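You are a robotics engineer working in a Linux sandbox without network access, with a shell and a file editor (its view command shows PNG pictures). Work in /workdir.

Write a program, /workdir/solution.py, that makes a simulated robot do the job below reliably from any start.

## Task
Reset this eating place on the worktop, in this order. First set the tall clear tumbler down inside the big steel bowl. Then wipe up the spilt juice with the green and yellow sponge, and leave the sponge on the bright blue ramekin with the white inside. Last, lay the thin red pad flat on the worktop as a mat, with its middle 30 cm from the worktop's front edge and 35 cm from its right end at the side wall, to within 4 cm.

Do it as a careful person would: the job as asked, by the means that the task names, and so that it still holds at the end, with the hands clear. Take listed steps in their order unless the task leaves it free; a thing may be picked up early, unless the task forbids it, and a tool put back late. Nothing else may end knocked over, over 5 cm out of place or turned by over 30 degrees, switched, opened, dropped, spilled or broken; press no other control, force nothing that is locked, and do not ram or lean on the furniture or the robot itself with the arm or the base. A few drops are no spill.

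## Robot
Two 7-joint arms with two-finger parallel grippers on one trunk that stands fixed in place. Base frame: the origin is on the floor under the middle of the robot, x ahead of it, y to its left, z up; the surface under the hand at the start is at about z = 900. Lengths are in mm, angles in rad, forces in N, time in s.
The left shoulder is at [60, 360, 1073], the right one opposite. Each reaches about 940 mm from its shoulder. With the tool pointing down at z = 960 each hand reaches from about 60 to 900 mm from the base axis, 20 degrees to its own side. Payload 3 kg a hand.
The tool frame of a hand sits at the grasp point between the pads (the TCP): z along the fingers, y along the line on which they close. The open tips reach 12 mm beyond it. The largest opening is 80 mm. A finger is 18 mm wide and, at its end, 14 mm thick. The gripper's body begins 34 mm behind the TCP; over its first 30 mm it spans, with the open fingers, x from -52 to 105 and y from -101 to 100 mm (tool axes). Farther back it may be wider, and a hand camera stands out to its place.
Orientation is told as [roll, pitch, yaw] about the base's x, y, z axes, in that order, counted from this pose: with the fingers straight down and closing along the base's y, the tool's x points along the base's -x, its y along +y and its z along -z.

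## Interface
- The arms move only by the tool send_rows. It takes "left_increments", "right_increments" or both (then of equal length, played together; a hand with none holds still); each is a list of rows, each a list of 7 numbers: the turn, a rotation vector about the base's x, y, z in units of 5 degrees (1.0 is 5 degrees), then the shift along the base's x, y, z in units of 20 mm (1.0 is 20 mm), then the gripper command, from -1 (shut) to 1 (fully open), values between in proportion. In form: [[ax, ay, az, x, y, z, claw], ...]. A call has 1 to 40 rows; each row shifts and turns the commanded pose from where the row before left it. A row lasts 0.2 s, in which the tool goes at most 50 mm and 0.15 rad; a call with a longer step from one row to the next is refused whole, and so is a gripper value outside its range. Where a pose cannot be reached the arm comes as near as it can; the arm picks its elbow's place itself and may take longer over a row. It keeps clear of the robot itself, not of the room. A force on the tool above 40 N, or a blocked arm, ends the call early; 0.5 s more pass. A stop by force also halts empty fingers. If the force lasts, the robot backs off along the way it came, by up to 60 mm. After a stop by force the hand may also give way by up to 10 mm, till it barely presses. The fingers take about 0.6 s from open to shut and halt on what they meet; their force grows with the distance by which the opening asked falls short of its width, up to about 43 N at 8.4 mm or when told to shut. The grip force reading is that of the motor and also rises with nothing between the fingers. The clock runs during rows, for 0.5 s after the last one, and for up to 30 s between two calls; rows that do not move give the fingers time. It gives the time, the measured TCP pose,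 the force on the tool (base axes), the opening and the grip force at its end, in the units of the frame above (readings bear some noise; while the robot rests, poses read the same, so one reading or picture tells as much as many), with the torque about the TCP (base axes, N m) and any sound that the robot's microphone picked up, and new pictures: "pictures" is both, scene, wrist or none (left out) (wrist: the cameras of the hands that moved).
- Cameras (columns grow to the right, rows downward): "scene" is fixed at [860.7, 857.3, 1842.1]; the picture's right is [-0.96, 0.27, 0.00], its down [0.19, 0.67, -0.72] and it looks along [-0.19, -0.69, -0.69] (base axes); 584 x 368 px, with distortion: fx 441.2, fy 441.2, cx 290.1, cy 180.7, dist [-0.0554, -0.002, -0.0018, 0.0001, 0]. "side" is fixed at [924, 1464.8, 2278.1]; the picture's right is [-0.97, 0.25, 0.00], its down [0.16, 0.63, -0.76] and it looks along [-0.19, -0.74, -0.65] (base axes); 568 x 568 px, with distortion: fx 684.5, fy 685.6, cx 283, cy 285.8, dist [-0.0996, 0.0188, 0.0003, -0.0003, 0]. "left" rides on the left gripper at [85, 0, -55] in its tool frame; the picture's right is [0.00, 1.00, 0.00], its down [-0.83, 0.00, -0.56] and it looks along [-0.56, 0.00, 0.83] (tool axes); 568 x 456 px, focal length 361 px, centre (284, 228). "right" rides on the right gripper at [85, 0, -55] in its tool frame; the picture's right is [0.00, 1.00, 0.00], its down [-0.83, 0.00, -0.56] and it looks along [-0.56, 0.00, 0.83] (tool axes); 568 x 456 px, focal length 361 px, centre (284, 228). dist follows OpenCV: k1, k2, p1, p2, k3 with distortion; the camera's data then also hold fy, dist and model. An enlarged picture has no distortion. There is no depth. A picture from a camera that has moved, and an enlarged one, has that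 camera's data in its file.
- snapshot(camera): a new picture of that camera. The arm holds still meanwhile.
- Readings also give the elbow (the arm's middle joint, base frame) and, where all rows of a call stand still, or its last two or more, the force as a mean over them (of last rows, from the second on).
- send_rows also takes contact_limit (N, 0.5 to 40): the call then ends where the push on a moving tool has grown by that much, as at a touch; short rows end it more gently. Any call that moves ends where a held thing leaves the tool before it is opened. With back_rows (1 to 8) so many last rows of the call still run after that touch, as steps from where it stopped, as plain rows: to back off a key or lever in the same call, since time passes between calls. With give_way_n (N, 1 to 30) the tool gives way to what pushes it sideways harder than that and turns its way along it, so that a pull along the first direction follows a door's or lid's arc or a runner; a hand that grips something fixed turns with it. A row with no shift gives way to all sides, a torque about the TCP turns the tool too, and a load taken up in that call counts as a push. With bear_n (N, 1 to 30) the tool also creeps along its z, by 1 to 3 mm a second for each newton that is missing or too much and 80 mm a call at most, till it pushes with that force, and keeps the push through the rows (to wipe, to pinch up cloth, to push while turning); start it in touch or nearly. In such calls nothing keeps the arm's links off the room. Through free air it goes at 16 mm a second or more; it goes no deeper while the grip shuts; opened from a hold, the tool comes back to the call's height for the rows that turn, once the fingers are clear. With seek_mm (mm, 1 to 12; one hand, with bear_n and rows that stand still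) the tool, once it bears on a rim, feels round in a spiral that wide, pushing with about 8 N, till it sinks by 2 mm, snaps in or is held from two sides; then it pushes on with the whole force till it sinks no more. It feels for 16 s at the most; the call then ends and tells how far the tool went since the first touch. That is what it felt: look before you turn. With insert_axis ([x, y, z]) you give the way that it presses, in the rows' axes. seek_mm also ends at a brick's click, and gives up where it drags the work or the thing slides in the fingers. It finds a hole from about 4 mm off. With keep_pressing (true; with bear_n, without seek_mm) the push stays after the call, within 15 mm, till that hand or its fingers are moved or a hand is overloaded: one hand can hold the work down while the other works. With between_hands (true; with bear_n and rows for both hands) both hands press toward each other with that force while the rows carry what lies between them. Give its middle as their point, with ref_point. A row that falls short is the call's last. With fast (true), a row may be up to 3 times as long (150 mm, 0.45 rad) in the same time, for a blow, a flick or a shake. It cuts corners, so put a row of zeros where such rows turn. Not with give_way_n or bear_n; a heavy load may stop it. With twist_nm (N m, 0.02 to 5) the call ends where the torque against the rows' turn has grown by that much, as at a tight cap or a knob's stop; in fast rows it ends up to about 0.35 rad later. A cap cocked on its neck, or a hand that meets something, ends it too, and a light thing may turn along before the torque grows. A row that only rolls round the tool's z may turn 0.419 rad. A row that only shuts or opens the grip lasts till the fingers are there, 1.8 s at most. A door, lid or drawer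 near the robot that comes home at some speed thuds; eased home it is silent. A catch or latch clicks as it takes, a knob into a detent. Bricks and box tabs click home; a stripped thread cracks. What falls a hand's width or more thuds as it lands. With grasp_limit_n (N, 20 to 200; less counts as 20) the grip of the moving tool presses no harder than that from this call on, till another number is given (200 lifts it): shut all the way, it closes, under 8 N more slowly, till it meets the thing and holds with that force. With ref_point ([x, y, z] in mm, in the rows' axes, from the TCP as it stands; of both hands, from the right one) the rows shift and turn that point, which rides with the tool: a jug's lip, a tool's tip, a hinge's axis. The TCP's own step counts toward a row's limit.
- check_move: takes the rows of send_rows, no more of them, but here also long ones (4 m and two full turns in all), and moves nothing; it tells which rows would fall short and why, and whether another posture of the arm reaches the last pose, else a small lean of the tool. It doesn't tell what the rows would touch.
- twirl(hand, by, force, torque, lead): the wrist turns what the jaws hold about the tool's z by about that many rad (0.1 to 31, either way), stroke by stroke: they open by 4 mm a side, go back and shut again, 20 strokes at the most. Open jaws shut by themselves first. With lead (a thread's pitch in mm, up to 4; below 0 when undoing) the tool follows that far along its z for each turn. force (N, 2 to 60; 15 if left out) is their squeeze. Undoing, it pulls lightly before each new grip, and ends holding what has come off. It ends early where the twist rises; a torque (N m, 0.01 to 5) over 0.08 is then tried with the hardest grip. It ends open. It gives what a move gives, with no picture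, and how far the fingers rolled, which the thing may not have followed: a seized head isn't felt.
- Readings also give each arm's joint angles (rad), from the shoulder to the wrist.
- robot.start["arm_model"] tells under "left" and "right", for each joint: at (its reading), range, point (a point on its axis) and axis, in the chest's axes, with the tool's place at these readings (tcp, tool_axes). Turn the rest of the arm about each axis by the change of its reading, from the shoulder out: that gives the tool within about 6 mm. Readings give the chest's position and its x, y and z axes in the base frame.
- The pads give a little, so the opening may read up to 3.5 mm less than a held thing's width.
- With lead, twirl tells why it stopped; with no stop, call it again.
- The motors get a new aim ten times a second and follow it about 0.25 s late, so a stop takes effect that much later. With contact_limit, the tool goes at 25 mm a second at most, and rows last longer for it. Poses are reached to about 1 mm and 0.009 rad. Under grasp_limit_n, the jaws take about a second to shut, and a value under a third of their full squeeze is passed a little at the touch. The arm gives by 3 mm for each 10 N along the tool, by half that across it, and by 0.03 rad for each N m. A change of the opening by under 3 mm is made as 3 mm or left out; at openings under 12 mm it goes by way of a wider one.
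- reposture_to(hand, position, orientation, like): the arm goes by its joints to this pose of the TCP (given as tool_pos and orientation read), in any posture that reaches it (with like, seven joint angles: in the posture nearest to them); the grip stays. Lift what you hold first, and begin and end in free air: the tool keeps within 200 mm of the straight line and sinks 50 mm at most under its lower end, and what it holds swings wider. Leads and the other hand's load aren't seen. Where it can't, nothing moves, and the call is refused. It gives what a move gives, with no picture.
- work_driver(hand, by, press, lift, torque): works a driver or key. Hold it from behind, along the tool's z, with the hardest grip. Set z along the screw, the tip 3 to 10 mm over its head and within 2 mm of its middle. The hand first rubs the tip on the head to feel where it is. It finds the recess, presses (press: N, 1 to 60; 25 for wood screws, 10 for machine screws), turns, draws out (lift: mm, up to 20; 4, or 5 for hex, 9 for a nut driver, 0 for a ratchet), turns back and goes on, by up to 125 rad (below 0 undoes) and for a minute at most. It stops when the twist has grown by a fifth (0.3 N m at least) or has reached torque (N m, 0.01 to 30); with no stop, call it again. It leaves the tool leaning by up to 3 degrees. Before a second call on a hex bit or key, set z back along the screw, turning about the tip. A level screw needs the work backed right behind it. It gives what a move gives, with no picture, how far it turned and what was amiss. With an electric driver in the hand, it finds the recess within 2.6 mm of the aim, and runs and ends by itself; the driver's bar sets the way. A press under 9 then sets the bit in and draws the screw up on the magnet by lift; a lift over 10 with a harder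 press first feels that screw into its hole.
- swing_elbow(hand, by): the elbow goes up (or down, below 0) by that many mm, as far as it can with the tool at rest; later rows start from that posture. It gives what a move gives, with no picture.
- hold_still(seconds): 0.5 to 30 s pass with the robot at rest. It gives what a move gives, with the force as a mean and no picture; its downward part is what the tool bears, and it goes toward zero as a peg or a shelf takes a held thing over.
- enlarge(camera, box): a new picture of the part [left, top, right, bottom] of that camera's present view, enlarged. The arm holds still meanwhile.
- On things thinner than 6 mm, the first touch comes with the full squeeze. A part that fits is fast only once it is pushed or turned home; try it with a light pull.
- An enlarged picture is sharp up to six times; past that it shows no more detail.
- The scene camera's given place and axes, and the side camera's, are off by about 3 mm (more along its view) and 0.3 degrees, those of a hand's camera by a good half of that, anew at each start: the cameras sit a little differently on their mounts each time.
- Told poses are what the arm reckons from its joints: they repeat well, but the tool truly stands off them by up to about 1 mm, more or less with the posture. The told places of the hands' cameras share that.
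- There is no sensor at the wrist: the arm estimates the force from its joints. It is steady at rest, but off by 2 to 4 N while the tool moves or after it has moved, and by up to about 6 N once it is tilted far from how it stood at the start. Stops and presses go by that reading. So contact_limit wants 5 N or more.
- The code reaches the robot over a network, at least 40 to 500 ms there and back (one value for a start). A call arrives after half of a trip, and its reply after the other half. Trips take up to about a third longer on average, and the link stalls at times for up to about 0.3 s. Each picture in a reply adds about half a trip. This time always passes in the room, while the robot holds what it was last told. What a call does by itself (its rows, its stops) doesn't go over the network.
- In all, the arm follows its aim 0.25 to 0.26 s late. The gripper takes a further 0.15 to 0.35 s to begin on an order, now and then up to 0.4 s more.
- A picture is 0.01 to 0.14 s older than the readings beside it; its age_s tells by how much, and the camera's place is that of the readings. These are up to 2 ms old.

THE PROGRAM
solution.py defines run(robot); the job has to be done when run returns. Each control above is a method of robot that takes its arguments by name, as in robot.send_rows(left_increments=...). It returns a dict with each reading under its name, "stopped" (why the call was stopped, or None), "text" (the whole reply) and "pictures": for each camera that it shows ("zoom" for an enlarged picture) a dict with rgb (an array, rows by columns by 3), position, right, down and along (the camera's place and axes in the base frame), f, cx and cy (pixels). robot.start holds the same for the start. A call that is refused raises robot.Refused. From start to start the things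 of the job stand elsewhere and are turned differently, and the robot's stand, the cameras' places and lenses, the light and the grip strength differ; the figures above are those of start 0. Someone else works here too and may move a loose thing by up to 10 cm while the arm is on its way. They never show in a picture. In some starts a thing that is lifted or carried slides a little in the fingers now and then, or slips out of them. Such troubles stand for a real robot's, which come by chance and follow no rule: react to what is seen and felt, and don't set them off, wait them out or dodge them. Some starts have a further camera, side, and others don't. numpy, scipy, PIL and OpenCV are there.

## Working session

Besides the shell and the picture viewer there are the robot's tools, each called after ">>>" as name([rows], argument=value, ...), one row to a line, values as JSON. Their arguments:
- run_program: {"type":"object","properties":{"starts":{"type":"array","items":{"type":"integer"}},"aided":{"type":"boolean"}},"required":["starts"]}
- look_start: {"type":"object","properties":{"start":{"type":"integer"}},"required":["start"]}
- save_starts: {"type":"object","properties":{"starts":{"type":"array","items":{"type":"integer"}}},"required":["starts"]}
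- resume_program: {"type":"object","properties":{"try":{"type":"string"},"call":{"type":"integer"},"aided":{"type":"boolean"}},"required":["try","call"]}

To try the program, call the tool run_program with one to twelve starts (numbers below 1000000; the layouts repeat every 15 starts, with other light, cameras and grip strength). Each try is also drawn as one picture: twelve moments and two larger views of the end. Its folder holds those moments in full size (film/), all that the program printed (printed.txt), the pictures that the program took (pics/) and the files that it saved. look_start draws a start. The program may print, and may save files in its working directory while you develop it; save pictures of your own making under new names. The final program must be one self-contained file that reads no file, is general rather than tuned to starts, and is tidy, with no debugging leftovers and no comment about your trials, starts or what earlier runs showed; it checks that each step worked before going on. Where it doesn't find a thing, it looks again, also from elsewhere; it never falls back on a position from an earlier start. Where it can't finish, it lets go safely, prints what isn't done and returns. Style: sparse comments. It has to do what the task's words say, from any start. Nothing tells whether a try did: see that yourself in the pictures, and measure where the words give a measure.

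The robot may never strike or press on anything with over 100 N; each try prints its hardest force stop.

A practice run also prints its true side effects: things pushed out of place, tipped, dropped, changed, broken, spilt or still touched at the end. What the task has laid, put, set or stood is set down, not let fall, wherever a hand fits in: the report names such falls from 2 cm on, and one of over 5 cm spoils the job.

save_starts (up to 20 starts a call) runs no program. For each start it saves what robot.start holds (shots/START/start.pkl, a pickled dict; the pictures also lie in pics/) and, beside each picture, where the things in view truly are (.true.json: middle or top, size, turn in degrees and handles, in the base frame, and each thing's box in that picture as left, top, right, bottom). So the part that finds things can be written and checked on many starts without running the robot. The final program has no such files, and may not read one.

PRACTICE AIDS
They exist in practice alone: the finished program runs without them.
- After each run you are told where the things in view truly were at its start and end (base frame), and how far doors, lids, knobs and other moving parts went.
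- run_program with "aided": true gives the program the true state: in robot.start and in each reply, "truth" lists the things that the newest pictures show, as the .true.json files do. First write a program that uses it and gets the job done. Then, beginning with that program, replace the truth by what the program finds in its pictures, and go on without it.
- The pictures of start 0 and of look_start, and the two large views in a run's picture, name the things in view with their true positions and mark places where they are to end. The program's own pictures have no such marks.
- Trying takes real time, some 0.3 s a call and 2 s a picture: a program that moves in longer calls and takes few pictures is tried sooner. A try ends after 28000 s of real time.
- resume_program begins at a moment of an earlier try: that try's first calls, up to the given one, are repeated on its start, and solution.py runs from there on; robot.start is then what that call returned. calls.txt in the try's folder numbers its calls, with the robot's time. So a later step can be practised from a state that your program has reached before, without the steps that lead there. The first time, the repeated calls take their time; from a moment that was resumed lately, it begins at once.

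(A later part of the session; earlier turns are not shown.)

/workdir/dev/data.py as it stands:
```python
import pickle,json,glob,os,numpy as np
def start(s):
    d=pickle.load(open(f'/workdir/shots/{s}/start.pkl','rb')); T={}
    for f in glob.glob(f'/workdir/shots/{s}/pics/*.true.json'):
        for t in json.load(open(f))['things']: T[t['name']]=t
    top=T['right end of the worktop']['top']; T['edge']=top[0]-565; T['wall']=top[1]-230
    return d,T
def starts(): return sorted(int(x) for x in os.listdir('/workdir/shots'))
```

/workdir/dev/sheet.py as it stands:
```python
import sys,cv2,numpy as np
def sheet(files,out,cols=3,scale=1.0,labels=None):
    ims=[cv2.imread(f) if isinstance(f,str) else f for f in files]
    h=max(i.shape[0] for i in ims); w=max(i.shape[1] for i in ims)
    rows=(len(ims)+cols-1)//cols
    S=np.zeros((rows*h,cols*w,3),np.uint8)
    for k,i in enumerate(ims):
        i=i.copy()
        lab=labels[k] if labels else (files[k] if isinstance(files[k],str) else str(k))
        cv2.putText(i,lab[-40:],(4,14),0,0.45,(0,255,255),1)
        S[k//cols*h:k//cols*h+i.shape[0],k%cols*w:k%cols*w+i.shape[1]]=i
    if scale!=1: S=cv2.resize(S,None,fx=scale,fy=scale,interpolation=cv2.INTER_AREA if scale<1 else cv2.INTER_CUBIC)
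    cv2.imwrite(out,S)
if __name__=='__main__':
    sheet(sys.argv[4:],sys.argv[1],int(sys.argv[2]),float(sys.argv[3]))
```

```bash
cd /workdir; cat dev/p3_job.py
```

```text
# ---------------------------------------------------------------- planning

class Hold(NamedTuple):
    """How a thing sits in the hand: the grasp point's place along it and over its foot, and the hand's lean."""
    size: np.ndarray
    offset: float
    height: float
    lean: float

    def pose(self, xy, foot, yaw):
        return np.array([*(xy + self.offset * unit(yaw)), foot + self.height, *(-self.lean * unit(yaw)), wound(yaw, xy)])

    def solid(self):
        """Points of the thing in the tool's frame."""
        pose = self.pose(np.zeros(2), 0.0, 0.0)
        a, b, c = self.size
        return (box_points((-a / 2, a / 2), (-b / 2, b / 2), (0, c)) - pose[:3]) @ tool_axes(pose)


class Option(NamedTuple):
    cost: float
    poses: list
    opening: float
    hold: Hold = None


def gap_to(out, over):
    return np.where((out > 0) & (over > 0), np.hypot(out, over), np.maximum(out, over)).min()


def gap_to_round(points, xy, profile):
    up = points[:, 2] - TOP
    return gap_to(length(points[:, :2] - xy) - np.interp(up, profile[:, 1], profile[:, 0]), up - profile[-1, 1])


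def gap_to_slab(points, slab):
    return gap_to((np.abs(slab.local(points)) - slab.size[:2] / 2).max(1), points[:, 2] - slab.foot - slab.size[2])


def vantage(target, yaw, distance):
    """A pose from which the hand's camera sees the target past whatever the fingers hold."""
    outward = unit(bearing(target[:2] - SHOULDER[:2]))
    for lean in range(0, 60, 6):
        pose = np.array([*target, *(lean * outward), wound(yaw, target[:2])])
        pose[:3] = in_room(pose, -(CAMERA + distance * SIGHT))
        if stretch(pose) < REACH - 5:
            break
    return drawn_in(pose)


def push_poses(slab, shift, yaw, lean, opening, aside):
    """Down behind a slab with the fingertips just over the worktop, and on till it has gone by shift."""
    ahead = unit(bearing(shift))
    pose = np.array([*(slab.xy + aside), 0, *(-lean * unit(yaw)), wound(yaw, slab.xy)])
    fingers = np.concatenate(finger_parts(opening))
    pose[2] = TOP + 2.5 - in_room(pose, fingers)[:, 2].min()
    low = in_room(pose, fingers)
    low = low[low[:, 2] < TOP + slab.size[2]]
    backs = np.arange(150.0)
    touching = (np.abs(slab.local(low[:, :2] - backs[:, None, None] * ahead)) < slab.size[:2] / 2).all(2).any(1)
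    contact = shifted(pose, at_height(-backs[touching].max(initial=0) * ahead, 0.0))
    start = shifted(contact, at_height(-11 * ahead, 0.0))
    return [shifted(start, [0, 0, 120]), start, shifted(contact, at_height(shift, 0.0))]


def lanes(points, yaw):
    """A to-and-fro path for the sponge's middle that takes it over all the points."""
    frame = np.array([unit(yaw), unit(yaw + 90)])
    along, across = (points @ frame.T).T
    inset = min(8, np.ptp(across) / 2)
    path = []
    for k, lane in enumerate(np.linspace(across.min() + inset, across.max() - inset, int(np.ptp(across) / 28) + 1)):
        near = along[np.abs(across - lane) < max(25, np.abs(across - lane).min() + 1)]
        middle, half = (near.min() + near.max()) / 2, max(np.ptp(near) / 2, 30)
        path += [(middle + end * half, lane) for end in (-1, 1)[::(-1) ** k]]
    return np.array(path) @ frame


# ---------------------------------------------------------------- the job

class Job:
    def __init__(self, robot):
        self.arm, self.left_arm = Arm(robot, "right"), Arm(robot, "left")
        self.known = {}
        self.clutter = np.empty((0, 2))
        self.held = None
        self.latest = None

    def look(self, *also):
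        """Takes a picture, notes the things in it and gives their names."""
        sponge_held = self.holds(SPONGE)
        view = self.latest = self.arm.view(self.held.solid() if sponge_held else None)
        found = {"bowl": find_bowl(view), "ramekin": find_ramekin(view), "pad": find_pad(view)}
        ramekin = self.known.get("ramekin") if found["ramekin"] is None else found["ramekin"]
        if not sponge_held:
            found["sponge"] = find_sponge(view, ramekin)
        if "worktop" in also:
            found["worktop"] = find_worktop(view)
        if "tumbler" in also:
            found["tumbler"] = find_tumbler(view, self.known["worktop"].place(20, 40), self.known["worktop"].place(620, 620))
        if found["ramekin"] is not None:
            self.clutter = np.unique(np.concatenate([self.clutter, find_clutter(view, ramekin)]), axis=0)
        found = {name: thing for name, thing in found.items() if thing is not None}
        self.known.update(found)
        return found.keys()

    def viewpoints(self, name):
        last = self.known.get(name)
        if last is not None and name != "worktop":
            target = at_height(middle_of(last), TOP + 50)
            outward = bearing(target[:2] - SHOULDER[:2])
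            yield vantage(target, self.arm.pose[5], 330)
            yield vantage(target, outward + 30, 420)
        yield from SURVEY

    def seek(self, name):
        for pose in self.viewpoints(name):
            self.travel(pose)
            if name in self.look(name):
                return self.known[name]
        raise Setback(f"the {name} is nowhere to be seen")

    def approach(self, name, plan):
        """Goes to the plan's first pose and looks there, until the thing is found where the plan had it."""
        for _ in range(5):
            before = self.known[name]
            option = plan(before)
            self.travel(option.poses[0])
            if name not in self.look(name):
                self.seek(name)
                continue
            now = self.known[name]
            change = middle_of(now) - middle_of(before)
            turned = isinstance(now, Slab) and abs((now.yaw - before.yaw + 90) % 180 - 90) > 6
            if length(change) < 10 and not turned:
                return option._replace(poses=[shifted(pose, [*change, 0]) for pose in option.poses])
        raise Setback(f"the {name} does not stay in sight")

    def holds(self, size):
        return self.held is not None and self.held.size is size

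    def gap(self, points, ignore=()):
        """How near the points come to the wall and the known things; what yields harmlessly counts as farther off."""
        gaps = [self.known["worktop"].inset(points)[:, 1].min()]
        for name, thing in self.known.items():
            if name in ROUND and name not in ignore:
                gaps.append(gap_to_round(points, thing, ROUND[name]))
            elif isinstance(thing, Slab) and name not in ignore:
                gaps.append(gap_to_slab(points, thing) + 12)
        if len(self.clutter):
            out = KDTree(self.clutter).query(points[:, :2], distance_upper_bound=40)[0]
            gaps.append(max(gap_to(out, points[:, 2] - CLUTTER_TOP), -1) + 8)
        return min(gaps)

    def clearance(self, option, ignore):
        places = np.concatenate([np.linspace(a[:3], b[:3], int(length(b[:3] - a[:3]) / 22) + 2) for a, b in pairwise(option.poses)])
        turn = tool_axes(option.poses[-1]).T
        body = hand_body() @ turn
        rest = np.concatenate([*finger_parts(option.opening), *([self.held.solid()] if self.held else [])]) @ turn
        points = (places[:, None] + np.concatenate([body, rest])).reshape(-1, 3)
        return min(self.gap(points, ignore), places[:, 2].min() + body[:, 2].min() - TOP + 2)

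    def choose(self, options, ignore=()):
        """The cheapest option that the arm can follow, with a narrow clearance counted as a cost; else None."""
        queue = [(option.cost, k, False, option) for k, option in enumerate(options)]
        heapq.heapify(queue)
        checks = 0
        while queue and checks < 15:
            cost, k, rated, option = heapq.heappop(queue)
            if rated:
                checks += 1
                if self.arm.can_follow(self.way_to(option.poses[0]) + option.poses[1:]):
                    return option
            elif all(map(in_reach, option.poses)) and (gap := self.clearance(option, ignore)) > 6:
                heapq.heappush(queue, (cost + max(0, 25 - gap), k, True, option))
        return None

    def must_choose(self, options, ignore=()):
        option = self.choose(options, ignore)
        if option is None:
            raise Setback("there is no clear way for the hand")
        return option

    def way_to(self, goal):
        here = self.arm.pose
        if length(goal[:2] - here[:2]) < 20 and np.abs(goal - here)[3:].max() < 8:
            return [goal]
        rises = ((here, 40), (here, CRUISE), (goal, CRUISE))
        return [drawn_in(shifted(pose, [0, 0, np.clip(CRUISE - pose[2], 0, most)])) for pose, most in rises] + [goal]

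    def travel(self, goal):
        self.arm.move(*self.way_to(goal), step=30 if self.held else 45)

    def lower(self, rest, beyond):
        """Feels the way down to a pose, and past it by so much, and tells how far over it the hand stopped."""
        self.arm.move(shifted(rest, [0, 0, 22]), step=20)
        for force in (5, 8):
            if not self.arm.feel(shifted(rest, [0, 0, -beyond]), force) or self.arm.pose[2] < rest[2] + 4:
                break
        return self.arm.pose[2] - rest[2]

    def still_held(self):
        self.arm.pause()
        if self.holds(SPONGE):
            view = self.arm.view()
            return view.sample(view.green | view.yellow, view.pixels(self.arm.pose[None, :3])).all() and self.arm.squeeze > 2
        return self.held is not None and 55 < self.arm.width < 75

    def lift(self, hold):
        self.held = hold
        self.arm.move(shifted(self.arm.pose, [0, 0, 30]), step=10)
        if not self.still_held():
            raise Setback("the hand came up empty")

    def release(self):
        tumbler, self.held = self.holds(GLASS), None
        self.arm.grip(OPEN if tumbler else 72)
        self.arm.move(drawn_in(backed(self.arm.pose, 70) if tumbler else shifted(self.arm.pose, [0, 0, 60])), step=15)

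    def set_aside(self):
        """Sets what the hand holds down on a free part of the worktop, with its length pointing at the shoulder."""
        middle = self.known["worktop"].place(220, 330)
        options = []
        for xy, turn in product(grid(middle - 120, middle + 120, 60).reshape(-1, 2), (0, 180, 150, 30)):
            rest = self.held.pose(xy, TOP, bearing(xy - SHOULDER[:2]) + turn)
            cost = length(xy - middle) / 20 + 5 * (turn % 180 > 0) + abs(rest[5] - self.arm.pose[5]) / 60
            options.append(Option(cost, [shifted(rest, [0, 0, 70]), rest], OPEN))
        name = "sponge" if self.holds(SPONGE) else "tumbler"
        hover, rest = self.must_choose(options, ignore=[name]).poses
        self.travel(hover)
        self.lower(rest, 8)
        xy = rest[:2] - self.held.offset * unit(rest[5])
        self.known[name] = Slab(xy, rest[5], SPONGE) if name == "sponge" else xy
        self.release()

    def push(self, name, aims):
        """Pushes a slab along the worktop by the best of these (cost, shift) aims; tells whether one was possible."""
        slab = self.known[name]
        options = []
        for cost, shift in aims:
            swept = np.concatenate([slab._replace(xy=slab.xy + part * shift).solid() for part in (0.5, 1.0)])
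            gap = self.gap(swept, ignore=[name])
            if gap < min(4, self.gap(slab.solid(), ignore=[name])) or self.known["worktop"].inset(slab.xy + shift)[0] < 45:
                continue
            for extra, *hand in self.pushers(slab, shift):
                poses = push_poses(slab, shift, *hand)
                turn = abs(poses[0][5] - self.arm.pose[5]) / 60
                options.append(Option(cost + extra + turn + max(0, 15 - gap), poses, hand[2]))
        option = self.choose(options, ignore=[name])
        if option is None:
            return False
        hover, start, end = option.poses
        self.arm.opening = option.opening
        self.travel(hover)
        stopped_over = self.lower(start, 0)
        if stopped_over < 4:
            level = [0, 0, stopped_over + 2 if stopped_over > 1.2 else 0]
            self.arm.move(shifted(start, level), shifted(end, level), step=9)
            self.arm.move(shifted(self.arm.pose, [*(-6 * unit(bearing(end - start))), 3]), step=9)
            self.known[name] = slab._replace(xy=slab.xy + (end - start)[:2] - 11 * unit(bearing(end - start)))
        self.arm.opening = OPEN if stopped_over >= 4 else option.opening
        self.arm.move(drawn_in(shifted(self.arm.pose, [0, 0, 60])), step=20)
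        self.arm.opening = OPEN
        return True

    @staticmethod
    def pushers(slab, shift):
        """Ways to set the hand, as (cost, yaw, lean, opening, aside): both fingers along one side, or shut as one."""
        side = round((bearing(shift) - slab.yaw) / 90)
        normal = slab.yaw + 90 * side
        if slab.size is PAD and abs(bearing(shift) - normal) < 16:
            width = slab.size[1 - side % 2]
            for opening, aside, lean, flip in product((76, 54, 30), (0, 14, -14, 28, -28), (0, 20, 35), (1, -1)):
                if abs(aside) + opening / 2 + 8 < width / 2 and abs(aside) < opening / 2:
                    cost = (76 - opening) / 8 + abs(aside) / 4 + lean / 6
                    yield cost, normal + 90 - 90 * flip, flip * lean, opening, aside * unit(normal + 90)
        if length(shift) < 95:
            for yaw, lean in product(range(0, 360, 20), (0, 15, -15)):
                yield 25 * (slab.size is PAD) + abs(lean) / 6, yaw, lean, 0, np.zeros(2)

    def survey(self):
        self.left_arm.move(LEFT_PARK)
        self.seek("worktop")
        self.travel(SURVEY[1])
        self.look()
        for name in ("bowl", "ramekin", "sponge", "pad"):
            if name not in self.known:
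                self.seek(name)

    def tumbler_grasp(self, xy):
        outward = bearing(xy - SHOULDER[:2])
        options = []
        for lean, turn in product((35, 45, 55), (0, 20, -20, -40, -60)):
            hold = Hold(GLASS, 4 * np.sin(np.radians(lean)), GLASS[2] - 15 + 4 * np.cos(np.radians(lean)), lean)
            grasp = hold.pose(xy, TOP, outward + 180 + turn)
            options.append(Option(lean / 3 + abs(turn) / 5, [backed(grasp, 70), grasp], OPEN, hold))
        return self.must_choose(options, ignore=["tumbler"])

    def bowl_descent(self, xy):
        options = []
        for turn in (0, -20, 15, -40):
            rest = self.held.pose(xy, TOP + BOWL_FLOOR, bearing(xy - SHOULDER[:2]) + 180 + turn)
            options.append(Option(abs(turn), [shifted(rest, [0, 0, BOWL[-1, 1] + 28]), rest], OPEN))
        return self.must_choose(options, ignore=["tumbler", "bowl"])

    def move_tumbler(self):
        if not self.held:
            self.seek("tumbler")
            option = self.approach("tumbler", self.tumbler_grasp)
            hover, grasp = option.poses
            self.arm.move(hover, backed(grasp, 45), step=15)
            if self.arm.feel(grasp, 7) and length(self.arm.pose[:3] - grasp[:3]) > 4:
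                raise Setback("the fingers met something")
            self.look("tumbler")
            self.arm.grip(0, grasp_limit_n=30)
            self.lift(option.hold)
        hover, rest = self.approach("bowl", self.bowl_descent).poses
        self.arm.move(hover, shifted(rest, [0, 0, 45]), step=20)
        bowl = find_bowl(self.left_arm.view())
        if bowl is not None and length(bowl - self.known["bowl"]) > 18:
            self.known["bowl"] = bowl
            raise Setback("the bowl has been moved")
        if self.lower(rest, 8) > 20:
            raise Setback("the tumbler stopped short of the bowl's floor")
        if not self.still_held():
            raise Setback("the tumbler has slipped")
        self.release()
        self.known.pop("tumbler")
        self.look()

    def ramekin_yaws(self, hold):
        xy = self.known["ramekin"]
        return [yaw for yaw in range(0, 360, 10) if in_reach(hold.pose(xy, TOP + RAMEKIN[-1, 1], yaw))]

    def sponge_grasps(self, sponge, for_ramekin):
        options = []
        for offset, lean in product((0, 12, -12, 24), (0, 15, -15, 30, 45, 55)):
            hold = Hold(SPONGE, offset, SPONGE[2] - 9, lean)
            reaches = len(self.ramekin_yaws(hold)) > 1
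            if not (reaches if for_ramekin else offset < 20 and lean < 40):
                continue
            for flip, skew in product((0, 180), (0, 10, -10, 20, -20)):
                grasp = hold.pose(sponge.xy, sponge.foot, sponge.yaw + flip)
                grasp[3:] = hold.pose(sponge.xy, sponge.foot, sponge.yaw + flip + skew)[3:]
                cost = abs(skew) / 2.5 + abs(offset) / 3 + abs(lean) / 4 + 8 * (not reaches) + abs(grasp[5] - self.arm.pose[5]) / 60
                options.append(Option(cost, [shifted(grasp, [0, 0, 80]), grasp], OPEN, hold))
        return options

    def free_sponge(self):
        """Pushes the sponge away from whatever keeps the hand from it."""
        sponge = self.known["sponge"]
        aims = []
        for shift in (distance * unit(angle) for distance, angle in product((60, 90), range(0, 360, 15))):
            grasp = Hold(SPONGE, 0, SPONGE[2] - 9, 0).pose(sponge.xy + shift, TOP, sponge.yaw)
            aims.append((-min(self.gap(in_room(grasp, hand_body()), ignore=["sponge"]), 30), shift))
        if not self.push("sponge", aims):
            raise Setback("the sponge lies too close to other things")

    def take_sponge(self, for_ramekin):
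        def plan(sponge):
            for _ in range(3):
                if option := self.choose(self.sponge_grasps(sponge, for_ramekin), ignore=["sponge"]):
                    return option
                if for_ramekin and (option := self.choose(self.sponge_grasps(sponge, False), ignore=["sponge"])):
                    return option
                self.free_sponge()
                sponge = self.seek("sponge")
            raise Setback("the sponge lies too close to other things")

        self.arm.opening = OPEN
        self.seek("sponge")
        option = self.approach("sponge", plan)
        if self.lower(option.poses[1], 0) > 4:
            raise Setback("the fingers met something")
        self.arm.grip(38)
        self.lift(option.hold)

    def juice_left(self):
        """The wet points at and round the spill, which is first looked for all over the worktop."""
        spill = self.known.get("spill")
        for pose in self.viewpoints("spill"):
            self.travel(pose)
            self.look()
            wet = find_juice(self.latest, self.known["worktop"], spill)
            if wet is not None:
                self.known.setdefault("spill", wet)
                return wet
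        raise Setback("the spill is not to be seen")

    def wipe(self, wet):
        options = []
        for yaw in range(0, 360, 15):
            poses = [self.held.pose(xy, TOP, yaw) for xy in lanes(wet, yaw)]
            cost = len(poses) + abs(poses[0][5] - self.arm.pose[5]) / 30
            options.append(Option(cost, [shifted(poses[0], [0, 0, 60]), *poses], 38))
        hover, first, *rest = self.must_choose(options, ignore=["sponge"]).poses
        self.travel(hover)
        self.lower(first, 6)
        level = [0, 0, self.arm.pose[2] - first[2]]
        self.arm.move(*(shifted(pose, level) for pose in rest), step=14, bear_n=6, insert_axis=[0, 0, -1])
        self.known["sponge"] = Slab(self.arm.pose[:2], self.arm.pose[5], SPONGE)
        self.lift(self.held)

    def wipe_juice(self):
        wet = self.juice_left()
        for _ in range(4):
            if len(wet) <= FEW_DROPS:
                return
            if not self.held:
                self.take_sponge(for_ramekin=False)
            self.wipe(wet)
            wet = self.juice_left()
        if len(wet) > FEW_DROPS:
            raise Setback("some juice remains")

    def ramekin_descent(self, xy):
        options = []
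        shifts = [np.zeros(2), *(5 * unit(np.arange(0, 360, 60)))]
        for yaw, shift in product(self.ramekin_yaws(self.held), shifts):
            rest = self.held.pose(xy + shift, TOP + RAMEKIN[-1, 1], yaw)
            hover = rest.copy()
            hover[:3] = in_room(np.array([*xy, TOP + RAMEKIN[-1, 1], *rest[3:]]), -(CAMERA + 190 * SIGHT))
            cost = length(shift) / 2 + abs(rest[5] - self.arm.pose[5]) / 60
            options.append(Option(cost, [drawn_in(hover), shifted(rest, [0, 0, 35]), rest], 72))
        return self.must_choose(options, ignore=["sponge", "ramekin"])

    def park_sponge(self):
        self.seek("ramekin")
        if self.held and not self.ramekin_yaws(self.held):
            self.set_aside()
        if not self.held:
            self.take_sponge(for_ramekin=True)
        _, over, rest = self.approach("ramekin", self.ramekin_descent).poses
        self.arm.move(over, step=20)
        self.lower(rest, 4)
        self.release()
        self.known["sponge"] = Slab(self.known["ramekin"], rest[5], SPONGE, TOP + RAMEKIN[-1, 1])
        sponge = self.seek("sponge")
        if sponge.foot == TOP or length(sponge.xy - self.known["ramekin"]) > 16:
            raise Setback("the sponge does not lie squarely on the ramekin")

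    def lay_pad(self):
        goal = self.known["worktop"].place(MAT_FROM_FRONT, MAT_FROM_WALL)
        for _ in range(9):
            pad = self.seek("pad")
            need = goal - pad.xy
            if length(need) < 12:
                return
            normals = pad.yaw + np.arange(0, 360, 90)
            steered = normals + np.clip((bearing(need) - normals + 180) % 360 - 180, -15, 15)
            shifts = [part * (need @ way) * way for way, part in product(unit(steered), (1, 0.7, 0.4)) if need @ way > 6]
            shifts += [min(60, length(need)) * unit(bearing(need) + turn) for turn in (0, 30, -30, 60, -60)]
            if not self.push("pad", [(length(need - s), s) for s in shifts if length(need - s) < length(need) - 3]):
                break
        if length(goal - self.seek("pad").xy) > 30:
            raise Setback("the pad is not at its place")

    def recover(self):
        if not self.still_held():
            self.held = None
            self.arm.grip(OPEN)
        self.arm.move(drawn_in(shifted(self.arm.pose, [0, 0, max(0, CRUISE - self.arm.pose[2])])), step=20)

    def attempt(self, name, step, refused):
        for tries in range(5):
            try:
                if tries:
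                    self.recover()
                step()
                return True
            except (Setback, refused) as trouble:
                print(f"{name}: {trouble}")
        return False

    def withdraw(self):
        if self.held:
            self.recover()
        if self.held:
            self.set_aside()
        self.arm.opening = OPEN
        self.travel(SURVEY[0])


def run(robot):
    job = Job(robot)
    steps = {"find the things": job.survey,
             "set the tumbler in the bowl": job.move_tumbler,
             "wipe up the juice": job.wipe_juice,
             "leave the sponge on the ramekin": job.park_sponge,
             "lay the pad in its place": job.lay_pad}
    undone = list(dropwhile(lambda name: job.attempt(name, steps[name], robot.Refused), steps))
    if not job.attempt("take the hand clear", job.withdraw, robot.Refused):
        undone.append("take the hand clear")
    print("Not done: " + "; ".join(undone) if undone else "All done.")
```

```bash
cd /workdir; cat dev/p1_see.py; cat dev/z_log.py dev/lib.py
```

```text
# ---------------------------------------------------------------- seeing

class View:
    """A picture with its camera. Colours are log ratios to green, counted from the worktop's colour."""

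    def __init__(self, picture, white=None, hidden=()):
        self.place = np.array(picture["position"], float)
        self.axes = np.array([picture[k] for k in ("right", "down", "along")], float)
        self.focal = np.array([picture["f"], picture.get("fy", picture["f"])])
        self.centre = np.array([picture["cx"], picture["cy"]])
        rgb = np.ascontiguousarray(picture["rgb"])
        self.shape = rgb.shape[:2]
        if picture.get("dist") is not None:
            lens = np.diag([*self.focal, 1.0])
            lens[:2, 2] = self.centre
            rgb = cv2.undistort(rgb, lens, np.array(picture["dist"], float))
        log = np.log(cv2.GaussianBlur(rgb.astype(np.float32), (0, 0), 0.9) + 10)
        self.light = np.log(cv2.GaussianBlur(rgb.mean(2, dtype=np.float32), (0, 0), 0.9) + 25)
        colour = log[..., ::2] - log[..., 1:2]
        if white is None:
            white = np.median(colour[self.light > np.median(self.light)], axis=0)
        self.white = white
        self.warm, self.cold = np.moveaxis(colour - white, 2, 0)
        self.free = np.ones(self.shape, np.float32)
        for solid in hidden:
            cv2.fillConvexPoly(self.free, cv2.convexHull(self.pixels(solid).round().astype(np.int32)), 0)
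        self.free = cv2.erode(self.free, np.ones((11, 11)))

    def pixels(self, points):
        d = (points - self.place) @ self.axes.T
        return self.centre + self.focal * d[..., :2] / np.maximum(d[..., 2:], 1)

    def on_plane(self, pixels, z):
        ray = at_height((pixels - self.centre) / self.focal, 1.0) @ self.axes
        return self.place[:2] + ray[..., :2] * (z - self.place[2]) / np.minimum(ray[..., 2:], -0.01)

    def sample(self, image, pixels):
        flat = pixels.reshape(-1, pixels.shape[-2], 2).astype(np.float32)
        image = image.astype(np.float32, copy=False)
        parts = [cv2.remap(image, flat[i:i + 30000], None, cv2.INTER_LINEAR) for i in range(0, len(flat), 30000)]
        return np.concatenate(parts).reshape(pixels.shape[:-1] + image.shape[2:])

    def sees(self, points):
        return self.sample(self.free, self.pixels(points)) > 0.99

    def blobs(self, mask, least=40):
        labels, count = ndimage.label(ndimage.binary_opening(mask) & (self.free > 0))
        found = [np.argwhere(labels == k + 1)[:, ::-1] for k in np.flatnonzero(np.bincount(labels.ravel())[1:] >= least)]
        return sorted(found, key=len, reverse=True)

    @cached_property
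    def red(self):
        return (self.warm > 0.42) & (self.cold > -0.15)

    @cached_property
    def green(self):
        return (self.warm < -0.18) & (self.cold < 0.02)

    @cached_property
    def yellow(self):
        return (self.cold < -0.38) & (self.warm > -0.18)

    @cached_property
    def blue(self):
        return self.cold - self.warm > 0.45

    @cached_property
    def juice(self):
        return (self.warm > 0.1) & (self.warm < 0.35) & (self.cold < -0.12) & (self.cold > -0.45)

    @cached_property
    def edges(self):
        """The direction of the brightness slope as a doubled angle, so that faint edges count as strong ones do."""
        gx, gy = (cv2.Sobel(self.light, cv2.CV_32F, *order) for order in ((1, 0), (0, 1)))
        power = gx * gx + gy * gy
        field = np.dstack([gx * gx - gy * gy, 2 * gx * gy])
        field *= (self.free / (power + 2 * np.median(power) + 1e-5))[..., None]
        return {blur: cv2.GaussianBlur(field, (0, 0), blur) for blur in (1.0, 2.0)}


def outline(view, xy, profile, foot, count):
    """Points on the rim, foot and sides of round things standing at xy, and their directions."""
    (r0, _), (r1, height) = profile[0], profile[-1]
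    angles = np.arange(count) * 360 / count
    ring = np.broadcast_to(unit(angles), (len(xy), count, 2))
    round_about = np.broadcast_to(at_height(unit(angles + 90), 0.0), (len(xy), count, 3))
    middle = xy[:, None]
    parts = {"rim": (at_height(middle + r1 * ring, foot + height), round_about),
             "foot": (at_height(middle + r0 * ring, foot + 2), round_about)}
    to_camera = view.place[:2] - xy
    cone = r0 + (r1 - r0) * (view.place[2] - foot) / height
    spread = np.degrees(np.arccos(np.minimum(cone / np.maximum(length(to_camera), 1), 1)))
    out = unit(bearing(to_camera)[:, None] + spread[:, None] * np.resize([1, -1], count))
    up = np.linspace(0.1, 0.95, count)
    parts["side"] = (at_height(middle + (r0 + (r1 - r0) * up)[:, None] * out, foot + height * up),
                     at_height((r1 - r0) / height * out, 1.0))
    return parts, spread > 25


def edge_match(view, blur, points, directions):
    pixels = view.pixels(points)
    along = view.pixels(points + directions) - pixels
    du, dv = np.moveaxis(along / np.maximum(length(along), 1e-6)[..., None], -1, 0)
    seen = view.sample(view.edges[blur], pixels)
    return seen[..., 0] * (dv * dv - du * du) - seen[..., 1] * 2 * du * dv


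def search(score, low, high, step, keep=6):
    """The best place in a box by score(places, blur), coarse to fine, and its score."""
    places = grid(low, high, step)
    coarse = score(places.reshape(-1, 2), 2.0).reshape(places.shape[:2])
    peaks = coarse == ndimage.maximum_filter(coarse, 7)
    best, best_score = None, -np.inf
    for xy in places[peaks][np.argsort(-coarse[peaks])[:keep]]:
        for span, fine in ((1.5 * step, step / 4), (step / 3, step / 12)):
            near = grid(xy - span, xy + span, fine).reshape(-1, 2)
            scores = score(near, 1.0)
            xy = near[scores.argmax()]
        if scores.max() > best_score:
            best, best_score = xy, scores.max()
    return best, best_score


def mean_seen(view, points, values, least=0.5):
    """The mean over the points in view, marked down where fewer than the least part of them are."""
    seen = view.sees(points)
    return (values * seen).sum(1) / np.maximum(seen.sum(1), least * seen.shape[1])


def fit_tumbler(view, low, high, foot=TOP):
    solid = (np.hypot(view.warm, view.cold) > 0.3) * view.free

    def score(xy, blur):
        parts, has_sides = outline(view, xy, TUMBLER, foot, int(72 / blur))
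        match = {name: mean_seen(view, part[0], edge_match(view, blur, *part), 0.7) for name, part in parts.items()}
        side = np.where(has_sides, match["side"], match["rim"])
        coloured = view.sample(solid, view.pixels(parts["foot"][0])).mean(1)
        each = np.array([match["rim"], match["foot"], side])
        return (each.mean(0) + each.min(0)) / 2 - coloured / 2

    return search(score, low, high, 4.0)


def find_tumbler(view, low, high):
    xy, score = fit_tumbler(view, low, high)
    return xy if score > 0.33 else None


def fit_bowl(view):
    steel = ((view.cold > 0.04) & (np.abs(view.warm) < 0.15)) * view.free
    radius, height = BOWL[-1]
    angles = np.arange(0, 360, 5)

    def score(xy, blur):
        rim, inside = (at_height(xy[:, None] + r * unit(angles), TOP + height - 2) for r in (radius - 1, radius - 20))
        match = mean_seen(view, rim, edge_match(view, blur, rim, at_height(unit(angles + 90), 0.0)))
        return match * (0.5 + 0.5 * mean_seen(view, inside, view.sample(steel, view.pixels(inside))))

    return search(score, [380, -200], [860, 460], 4.0)


def find_bowl(view):
    xy, score = fit_bowl(view)
    return xy if score > 0.5 else None


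def fit_ramekin(view):
    """The ramekin, by its rim, the blue outside that faces the camera and the pale mouth."""
    radius, height = RAMEKIN[-1]
    blue = view.blue * view.free

    def score(xy, blur):
        soft = cv2.GaussianBlur(blue, (0, 0), 2 * blur)
        to_camera = bearing(view.place[:2] - xy)[:, None]
        out = unit(to_camera + np.tile(np.linspace(-55, 55, 12), 4))
        wall = at_height(xy[:, None] + (radius - 1) * out, TOP + np.repeat([8, 18, 28, 38], 12))
        ring = unit(np.arange(0, 360, 10))
        mouth = at_height(xy[:, None] + (radius - 9) * ring, TOP + height)
        apron = at_height(xy[:, None] + (radius + 6) * out[:, :12], TOP)
        wall, mouth, apron = (view.sample(soft, view.pixels(p)).mean(1) for p in (wall, mouth, apron))
        rim = outline(view, xy, RAMEKIN, TOP, 48)[0]["rim"]
        return (wall - mouth - apron + mean_seen(view, rim[0], edge_match(view, blur, *rim), 0.6)) / 2

    found = []
    for blob in view.blobs(view.blue)[:3]:
        guess = np.median(view.on_plane(blob, TOP + height / 2), axis=0)
        found.append(search(score, guess - 70, guess + 70, 4.0, keep=2))
    return max(found, key=lambda f: f[1], default=(None, 0.0))


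def find_ramekin(view):
    xy, score = fit_ramekin(view)
    return xy if score > 0.38 else None


def find_clutter(view, near):
    """Points of the yellow utensils that reach up to the ramekin's rim."""
    by_sponge = ndimage.binary_dilation(view.green, iterations=3)
    blobs = [blob for blob in view.blobs(view.yellow & (view.cold < -0.6)) if not by_sponge[blob[:, 1], blob[:, 0]].any()]
    points = view.on_plane(np.concatenate([np.empty((0, 2)), *blobs]), CLUTTER_TOP)
    return 4 * np.round(points[length(points - near) < 130] / 4)


def fit_rectangle(view, blob, z):
    points = view.on_plane(blob, z).astype(np.float32)
    middle, size, yaw = cv2.minAreaRect(points)
    if size[0] < size[1]:
        size, yaw = size[::-1], yaw + 90
    return np.array(middle), yaw, np.array(size)


def find_pad(view):
    for blob in view.blobs(view.red, 200):
        xy, yaw, size = fit_rectangle(view, blob, TOP + PAD[2] - 2)
        pad = Slab(xy, yaw, PAD)
        if np.abs(size - PAD[:2]).max() < 14 and view.sees(at_height(pad.corners(), TOP + PAD[2])).sum() >= 3:
            return pad
    return None


def find_juice(view, worktop, spill):
    """The wet points round a known spill, or else the largest wet patch; None if the view does not tell."""
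    low, high = (worktop.place(10, 10), worktop.place(520, 680)) if spill is None else (spill.min(0) - 30, spill.max(0) + 30)
    places = grid(low, high, 2.0)
    fringe = ndimage.binary_dilation(view.red | view.green | view.blue | (view.cold < -0.6), iterations=5)
    wet = view.sample(view.juice * view.free * ~fringe, view.pixels(at_height(places, TOP))) > 0.5
    wet = ndimage.binary_opening(wet, np.ones((2, 2)))
    if spill is not None:
        return places[wet] if view.sees(at_height(spill, TOP)).all() else None
    labels, count = ndimage.label(wet)
    patch = places[labels == 1 + np.bincount(labels.ravel(), minlength=2)[1:].argmax()]
    rim = places[ndimage.binary_dilation(labels == 1 + np.bincount(labels.ravel(), minlength=2)[1:].argmax(), iterations=3)]
    return patch if len(patch) > 150 and view.sees(at_height(rim, TOP)).all() else None


def find_line(view, inward, offsets, span, contrast):
    """The innermost strong line on the worktop, as its normal's bearing and its offset along that normal."""
    angles = inward + np.arange(-6, 6.1, 0.5)
    scores = []
    for angle in angles:
        points = at_height(offsets[:, None, None] * unit(angle) + span[:, None] * unit(angle + 90), TOP)
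        seen = ndimage.minimum_filter1d(view.sees(points), 17, axis=0, mode="constant")
        strength = np.tanh(contrast(view.sample(view.light, view.pixels(points))))
        scores.append((strength * seen).sum(1) / np.maximum(seen.sum(1), len(span) / 2))
    scores = np.array(scores)
    best = scores.max(0)
    lines = np.flatnonzero((best == ndimage.maximum_filter1d(best, 25)) & (best > max(0.5, 0.75 * best.max())))
    return (angles[scores[:, lines[-1]].argmax()], offsets[lines[-1]]) if len(lines) else None


def find_worktop(view):
    def step(light):
        return (np.roll(light, -2, 0) - np.roll(light, 2, 0)) / 0.25

    def crease(light):
        return (np.minimum(np.roll(light, -8, 0), np.roll(light, 8, 0)) - light) / 0.1

    front = find_line(view, 0, np.arange(250, 700, 2.0), np.arange(-480, 0, 6.0), step)
    wall = front and find_line(view, 90, np.arange(-850, -400, 2.0), -front[1] - np.arange(20, 420, 6.0), crease)
    return wall and Worktop(unit(np.array([front[0], wall[0]])), np.array([front[1], wall[1]]))


def find_sponge(view, ramekin):
    """The sponge by its green top, on the ramekin or on the worktop."""
    for blob, foot in product(view.blobs(view.green, 150), (TOP + RAMEKIN[-1, 1], TOP)):
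        xy, yaw, size = fit_rectangle(view, blob, foot + SPONGE[2] - 3)
        borne = foot == TOP or ramekin is not None and length(xy - ramekin) < 40
        if borne and np.abs(size - SPONGE[:2] - 4).max() < 6:
            return Slab(xy, yaw, SPONGE, foot)
    return None


# ---- development logging
import pickle, time as _time
np.set_printoptions(suppress=True, precision=1, linewidth=220)
NAMES = {"tumbler": "cut glass tumbler", "bowl": "steel mixing bowl", "ramekin": "ramekin", "sponge": "sponge", "pad": "scouring pad"}
LOG = open("log.txt", "w", buffering=1)
def log(*a): print(*a, file=LOG)
class Spy:
    def __init__(self, robot):
        self.robot, self.start, self.Refused = robot, robot.start, robot.Refused
        self.truth, self.n, self.k, self.t, self.elbow = {}, 0, 0, 0, 0
        self.take(robot.start)
    def take(self, r):
        self.t = r.get("t", self.t)
        if "right_elbow" in r: self.elbow = min(self.elbow, r["right_elbow"][1])
        for t in r.get("truth") or []:
            old = self.truth.get(t["name"])
            if old and "centre" in t and length(np.array(t["centre"]) - old["centre"]) > 3:
                log("      truth moved", t["name"], old["centre"], "->", t["centre"], "tilt", t.get("tilt"))
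            self.truth[t["name"]] = t
        return r
    def send_rows(self, **k):
        self.n += 1
        side = "left" if "left_increments" in k else "right"
        r = self.robot.send_rows(**k)
        opts = {a: b for a, b in k.items() if a not in ("pictures", side + "_increments")}
        log(f"{self.n:3d} t={r['t']} {side[0]} rows {len(k[side + '_increments'])}", opts, r[side + "_tool_pos"], np.degrees(r[side + "_orientation"]).round(), "F", r[side + "_force"], "w", r[side + "_gripper_width"], "gf", r[side + "_finger_force"], "el", r[side + "_elbow"], (r["stopped"] or "")[:110], r.get("sound", ""))
        return self.take(r)
    def check_move(self, **k):
        self.n += 1
        r = self.robot.check_move(**k)
        log(f"{self.n:3d} check", len(list(k.values())[0]), r["text"][:200].replace("\n", " "))
        return r
    def hold_still(self, **k):
        self.n += 1
        r = self.robot.hold_still(**k)
        log(f"{self.n:3d} still F", r["right_force"], "w", r["right_gripper_width"], "gf", r["right_finger_force"])
        return self.take(r)
    def snapshot(self, camera):
        self.n += 1
        r = self.take(self.robot.snapshot(camera=camera))
        self.picture = r["pictures"][camera]
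        return r
_view = Arm.view
def _spy_view(self, load=None):
    v = _view(self, load); s = self.robot; s.k += 1
    name = f"v{s.k:02d}" + ("l" if self.side == "left" else "")
    cv2.imwrite(name + ".png", s.picture["rgb"][..., ::-1])
    pickle.dump(dict({a: b for a, b in s.picture.items() if a != "rgb"}, truth=dict(s.truth), pose={self.side: self.pose}, width=self.width, white=self.white, load=load), open(name + ".pkl", "wb"))
    log(f"{s.n:3d} picture", name)
    return v
Arm.view = _spy_view
_look = Job.look
def _spy_look(self, *also):
    t0 = _time.process_time(); found = _look(self, *also); T = self.arm.robot.truth; out = []
    for n in found:
        xy = None if n == "worktop" else middle_of(self.known[n])
        out.append(n + (str(xy - T[NAMES[n]]["centre"][:2]) if n in NAMES and NAMES[n] in T else "@" + str(xy if xy is not None else self.known[n].offsets)))
    log("      look", also, " ".join(out), f"{_time.process_time() - t0:.1f}s")
    return found
Job.look = _spy_look
_choose = Job.choose
def _spy_choose(self, options, ignore=()):
    t0 = _time.process_time(); o = _choose(self, options, ignore)
    log("      choose", len(options), o and (round(o.cost, 1), o.poses[-1], o.opening, o.hold and o.hold[1:], "gap", round(self.clearance(o, ignore), 1)), f"{_time.process_time() - t0:.1f}s")
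    return o
Job.choose = _spy_choose
_juice = find_juice
def find_juice(view, worktop, spill):
    w = _juice(view, worktop, spill); log("      juice", None if w is None else (len(w), w.mean(0) if len(w) else "")); return w
_attempt = Job.attempt
def _spy_attempt(self, name, step, refused):
    def logged():
        log("==", name)
        try: step()
        except (Setback, refused) as e: log("!!", e); raise
    return _attempt(self, name, logged, refused)
Job.attempt = _spy_attempt
_run = run
def run(robot):
    spy = Spy(robot); _run(spy); log("elbow min y", spy.elbow)
import sys,time,glob,pickle,os; sys.path.insert(0,'/workdir/dev')
exec(''.join(open(f).read() for f in sorted(glob.glob('/workdir/dev/p[0-9]_*.py'))))
from data import *
from sheet import sheet
np.set_printoptions(suppress=True,precision=1,linewidth=250)
NAMES = {"tumbler": "cut glass tumbler", "bowl": "steel mixing bowl", "ramekin": "ramekin", "sponge": "sponge", "pad": "scouring pad"}
def load(f,width=80):
    p=pickle.load(open(f,'rb')); side='left' if f.endswith('l.pkl') else 'right'
    if 'rgb' not in p: p['rgb']=cv2.imread(f[:-3]+'png')[...,::-1]
    pose=p['pose'][side]; width=p.get('width',width)
    parts=finger_parts(round(width))+([] if p.get('load') is None else [p['load']])
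    v=View(p,p.get('white'),() if f.endswith('s.pkl') else [in_room(pose,q) for q in parts])
    return v,p
```

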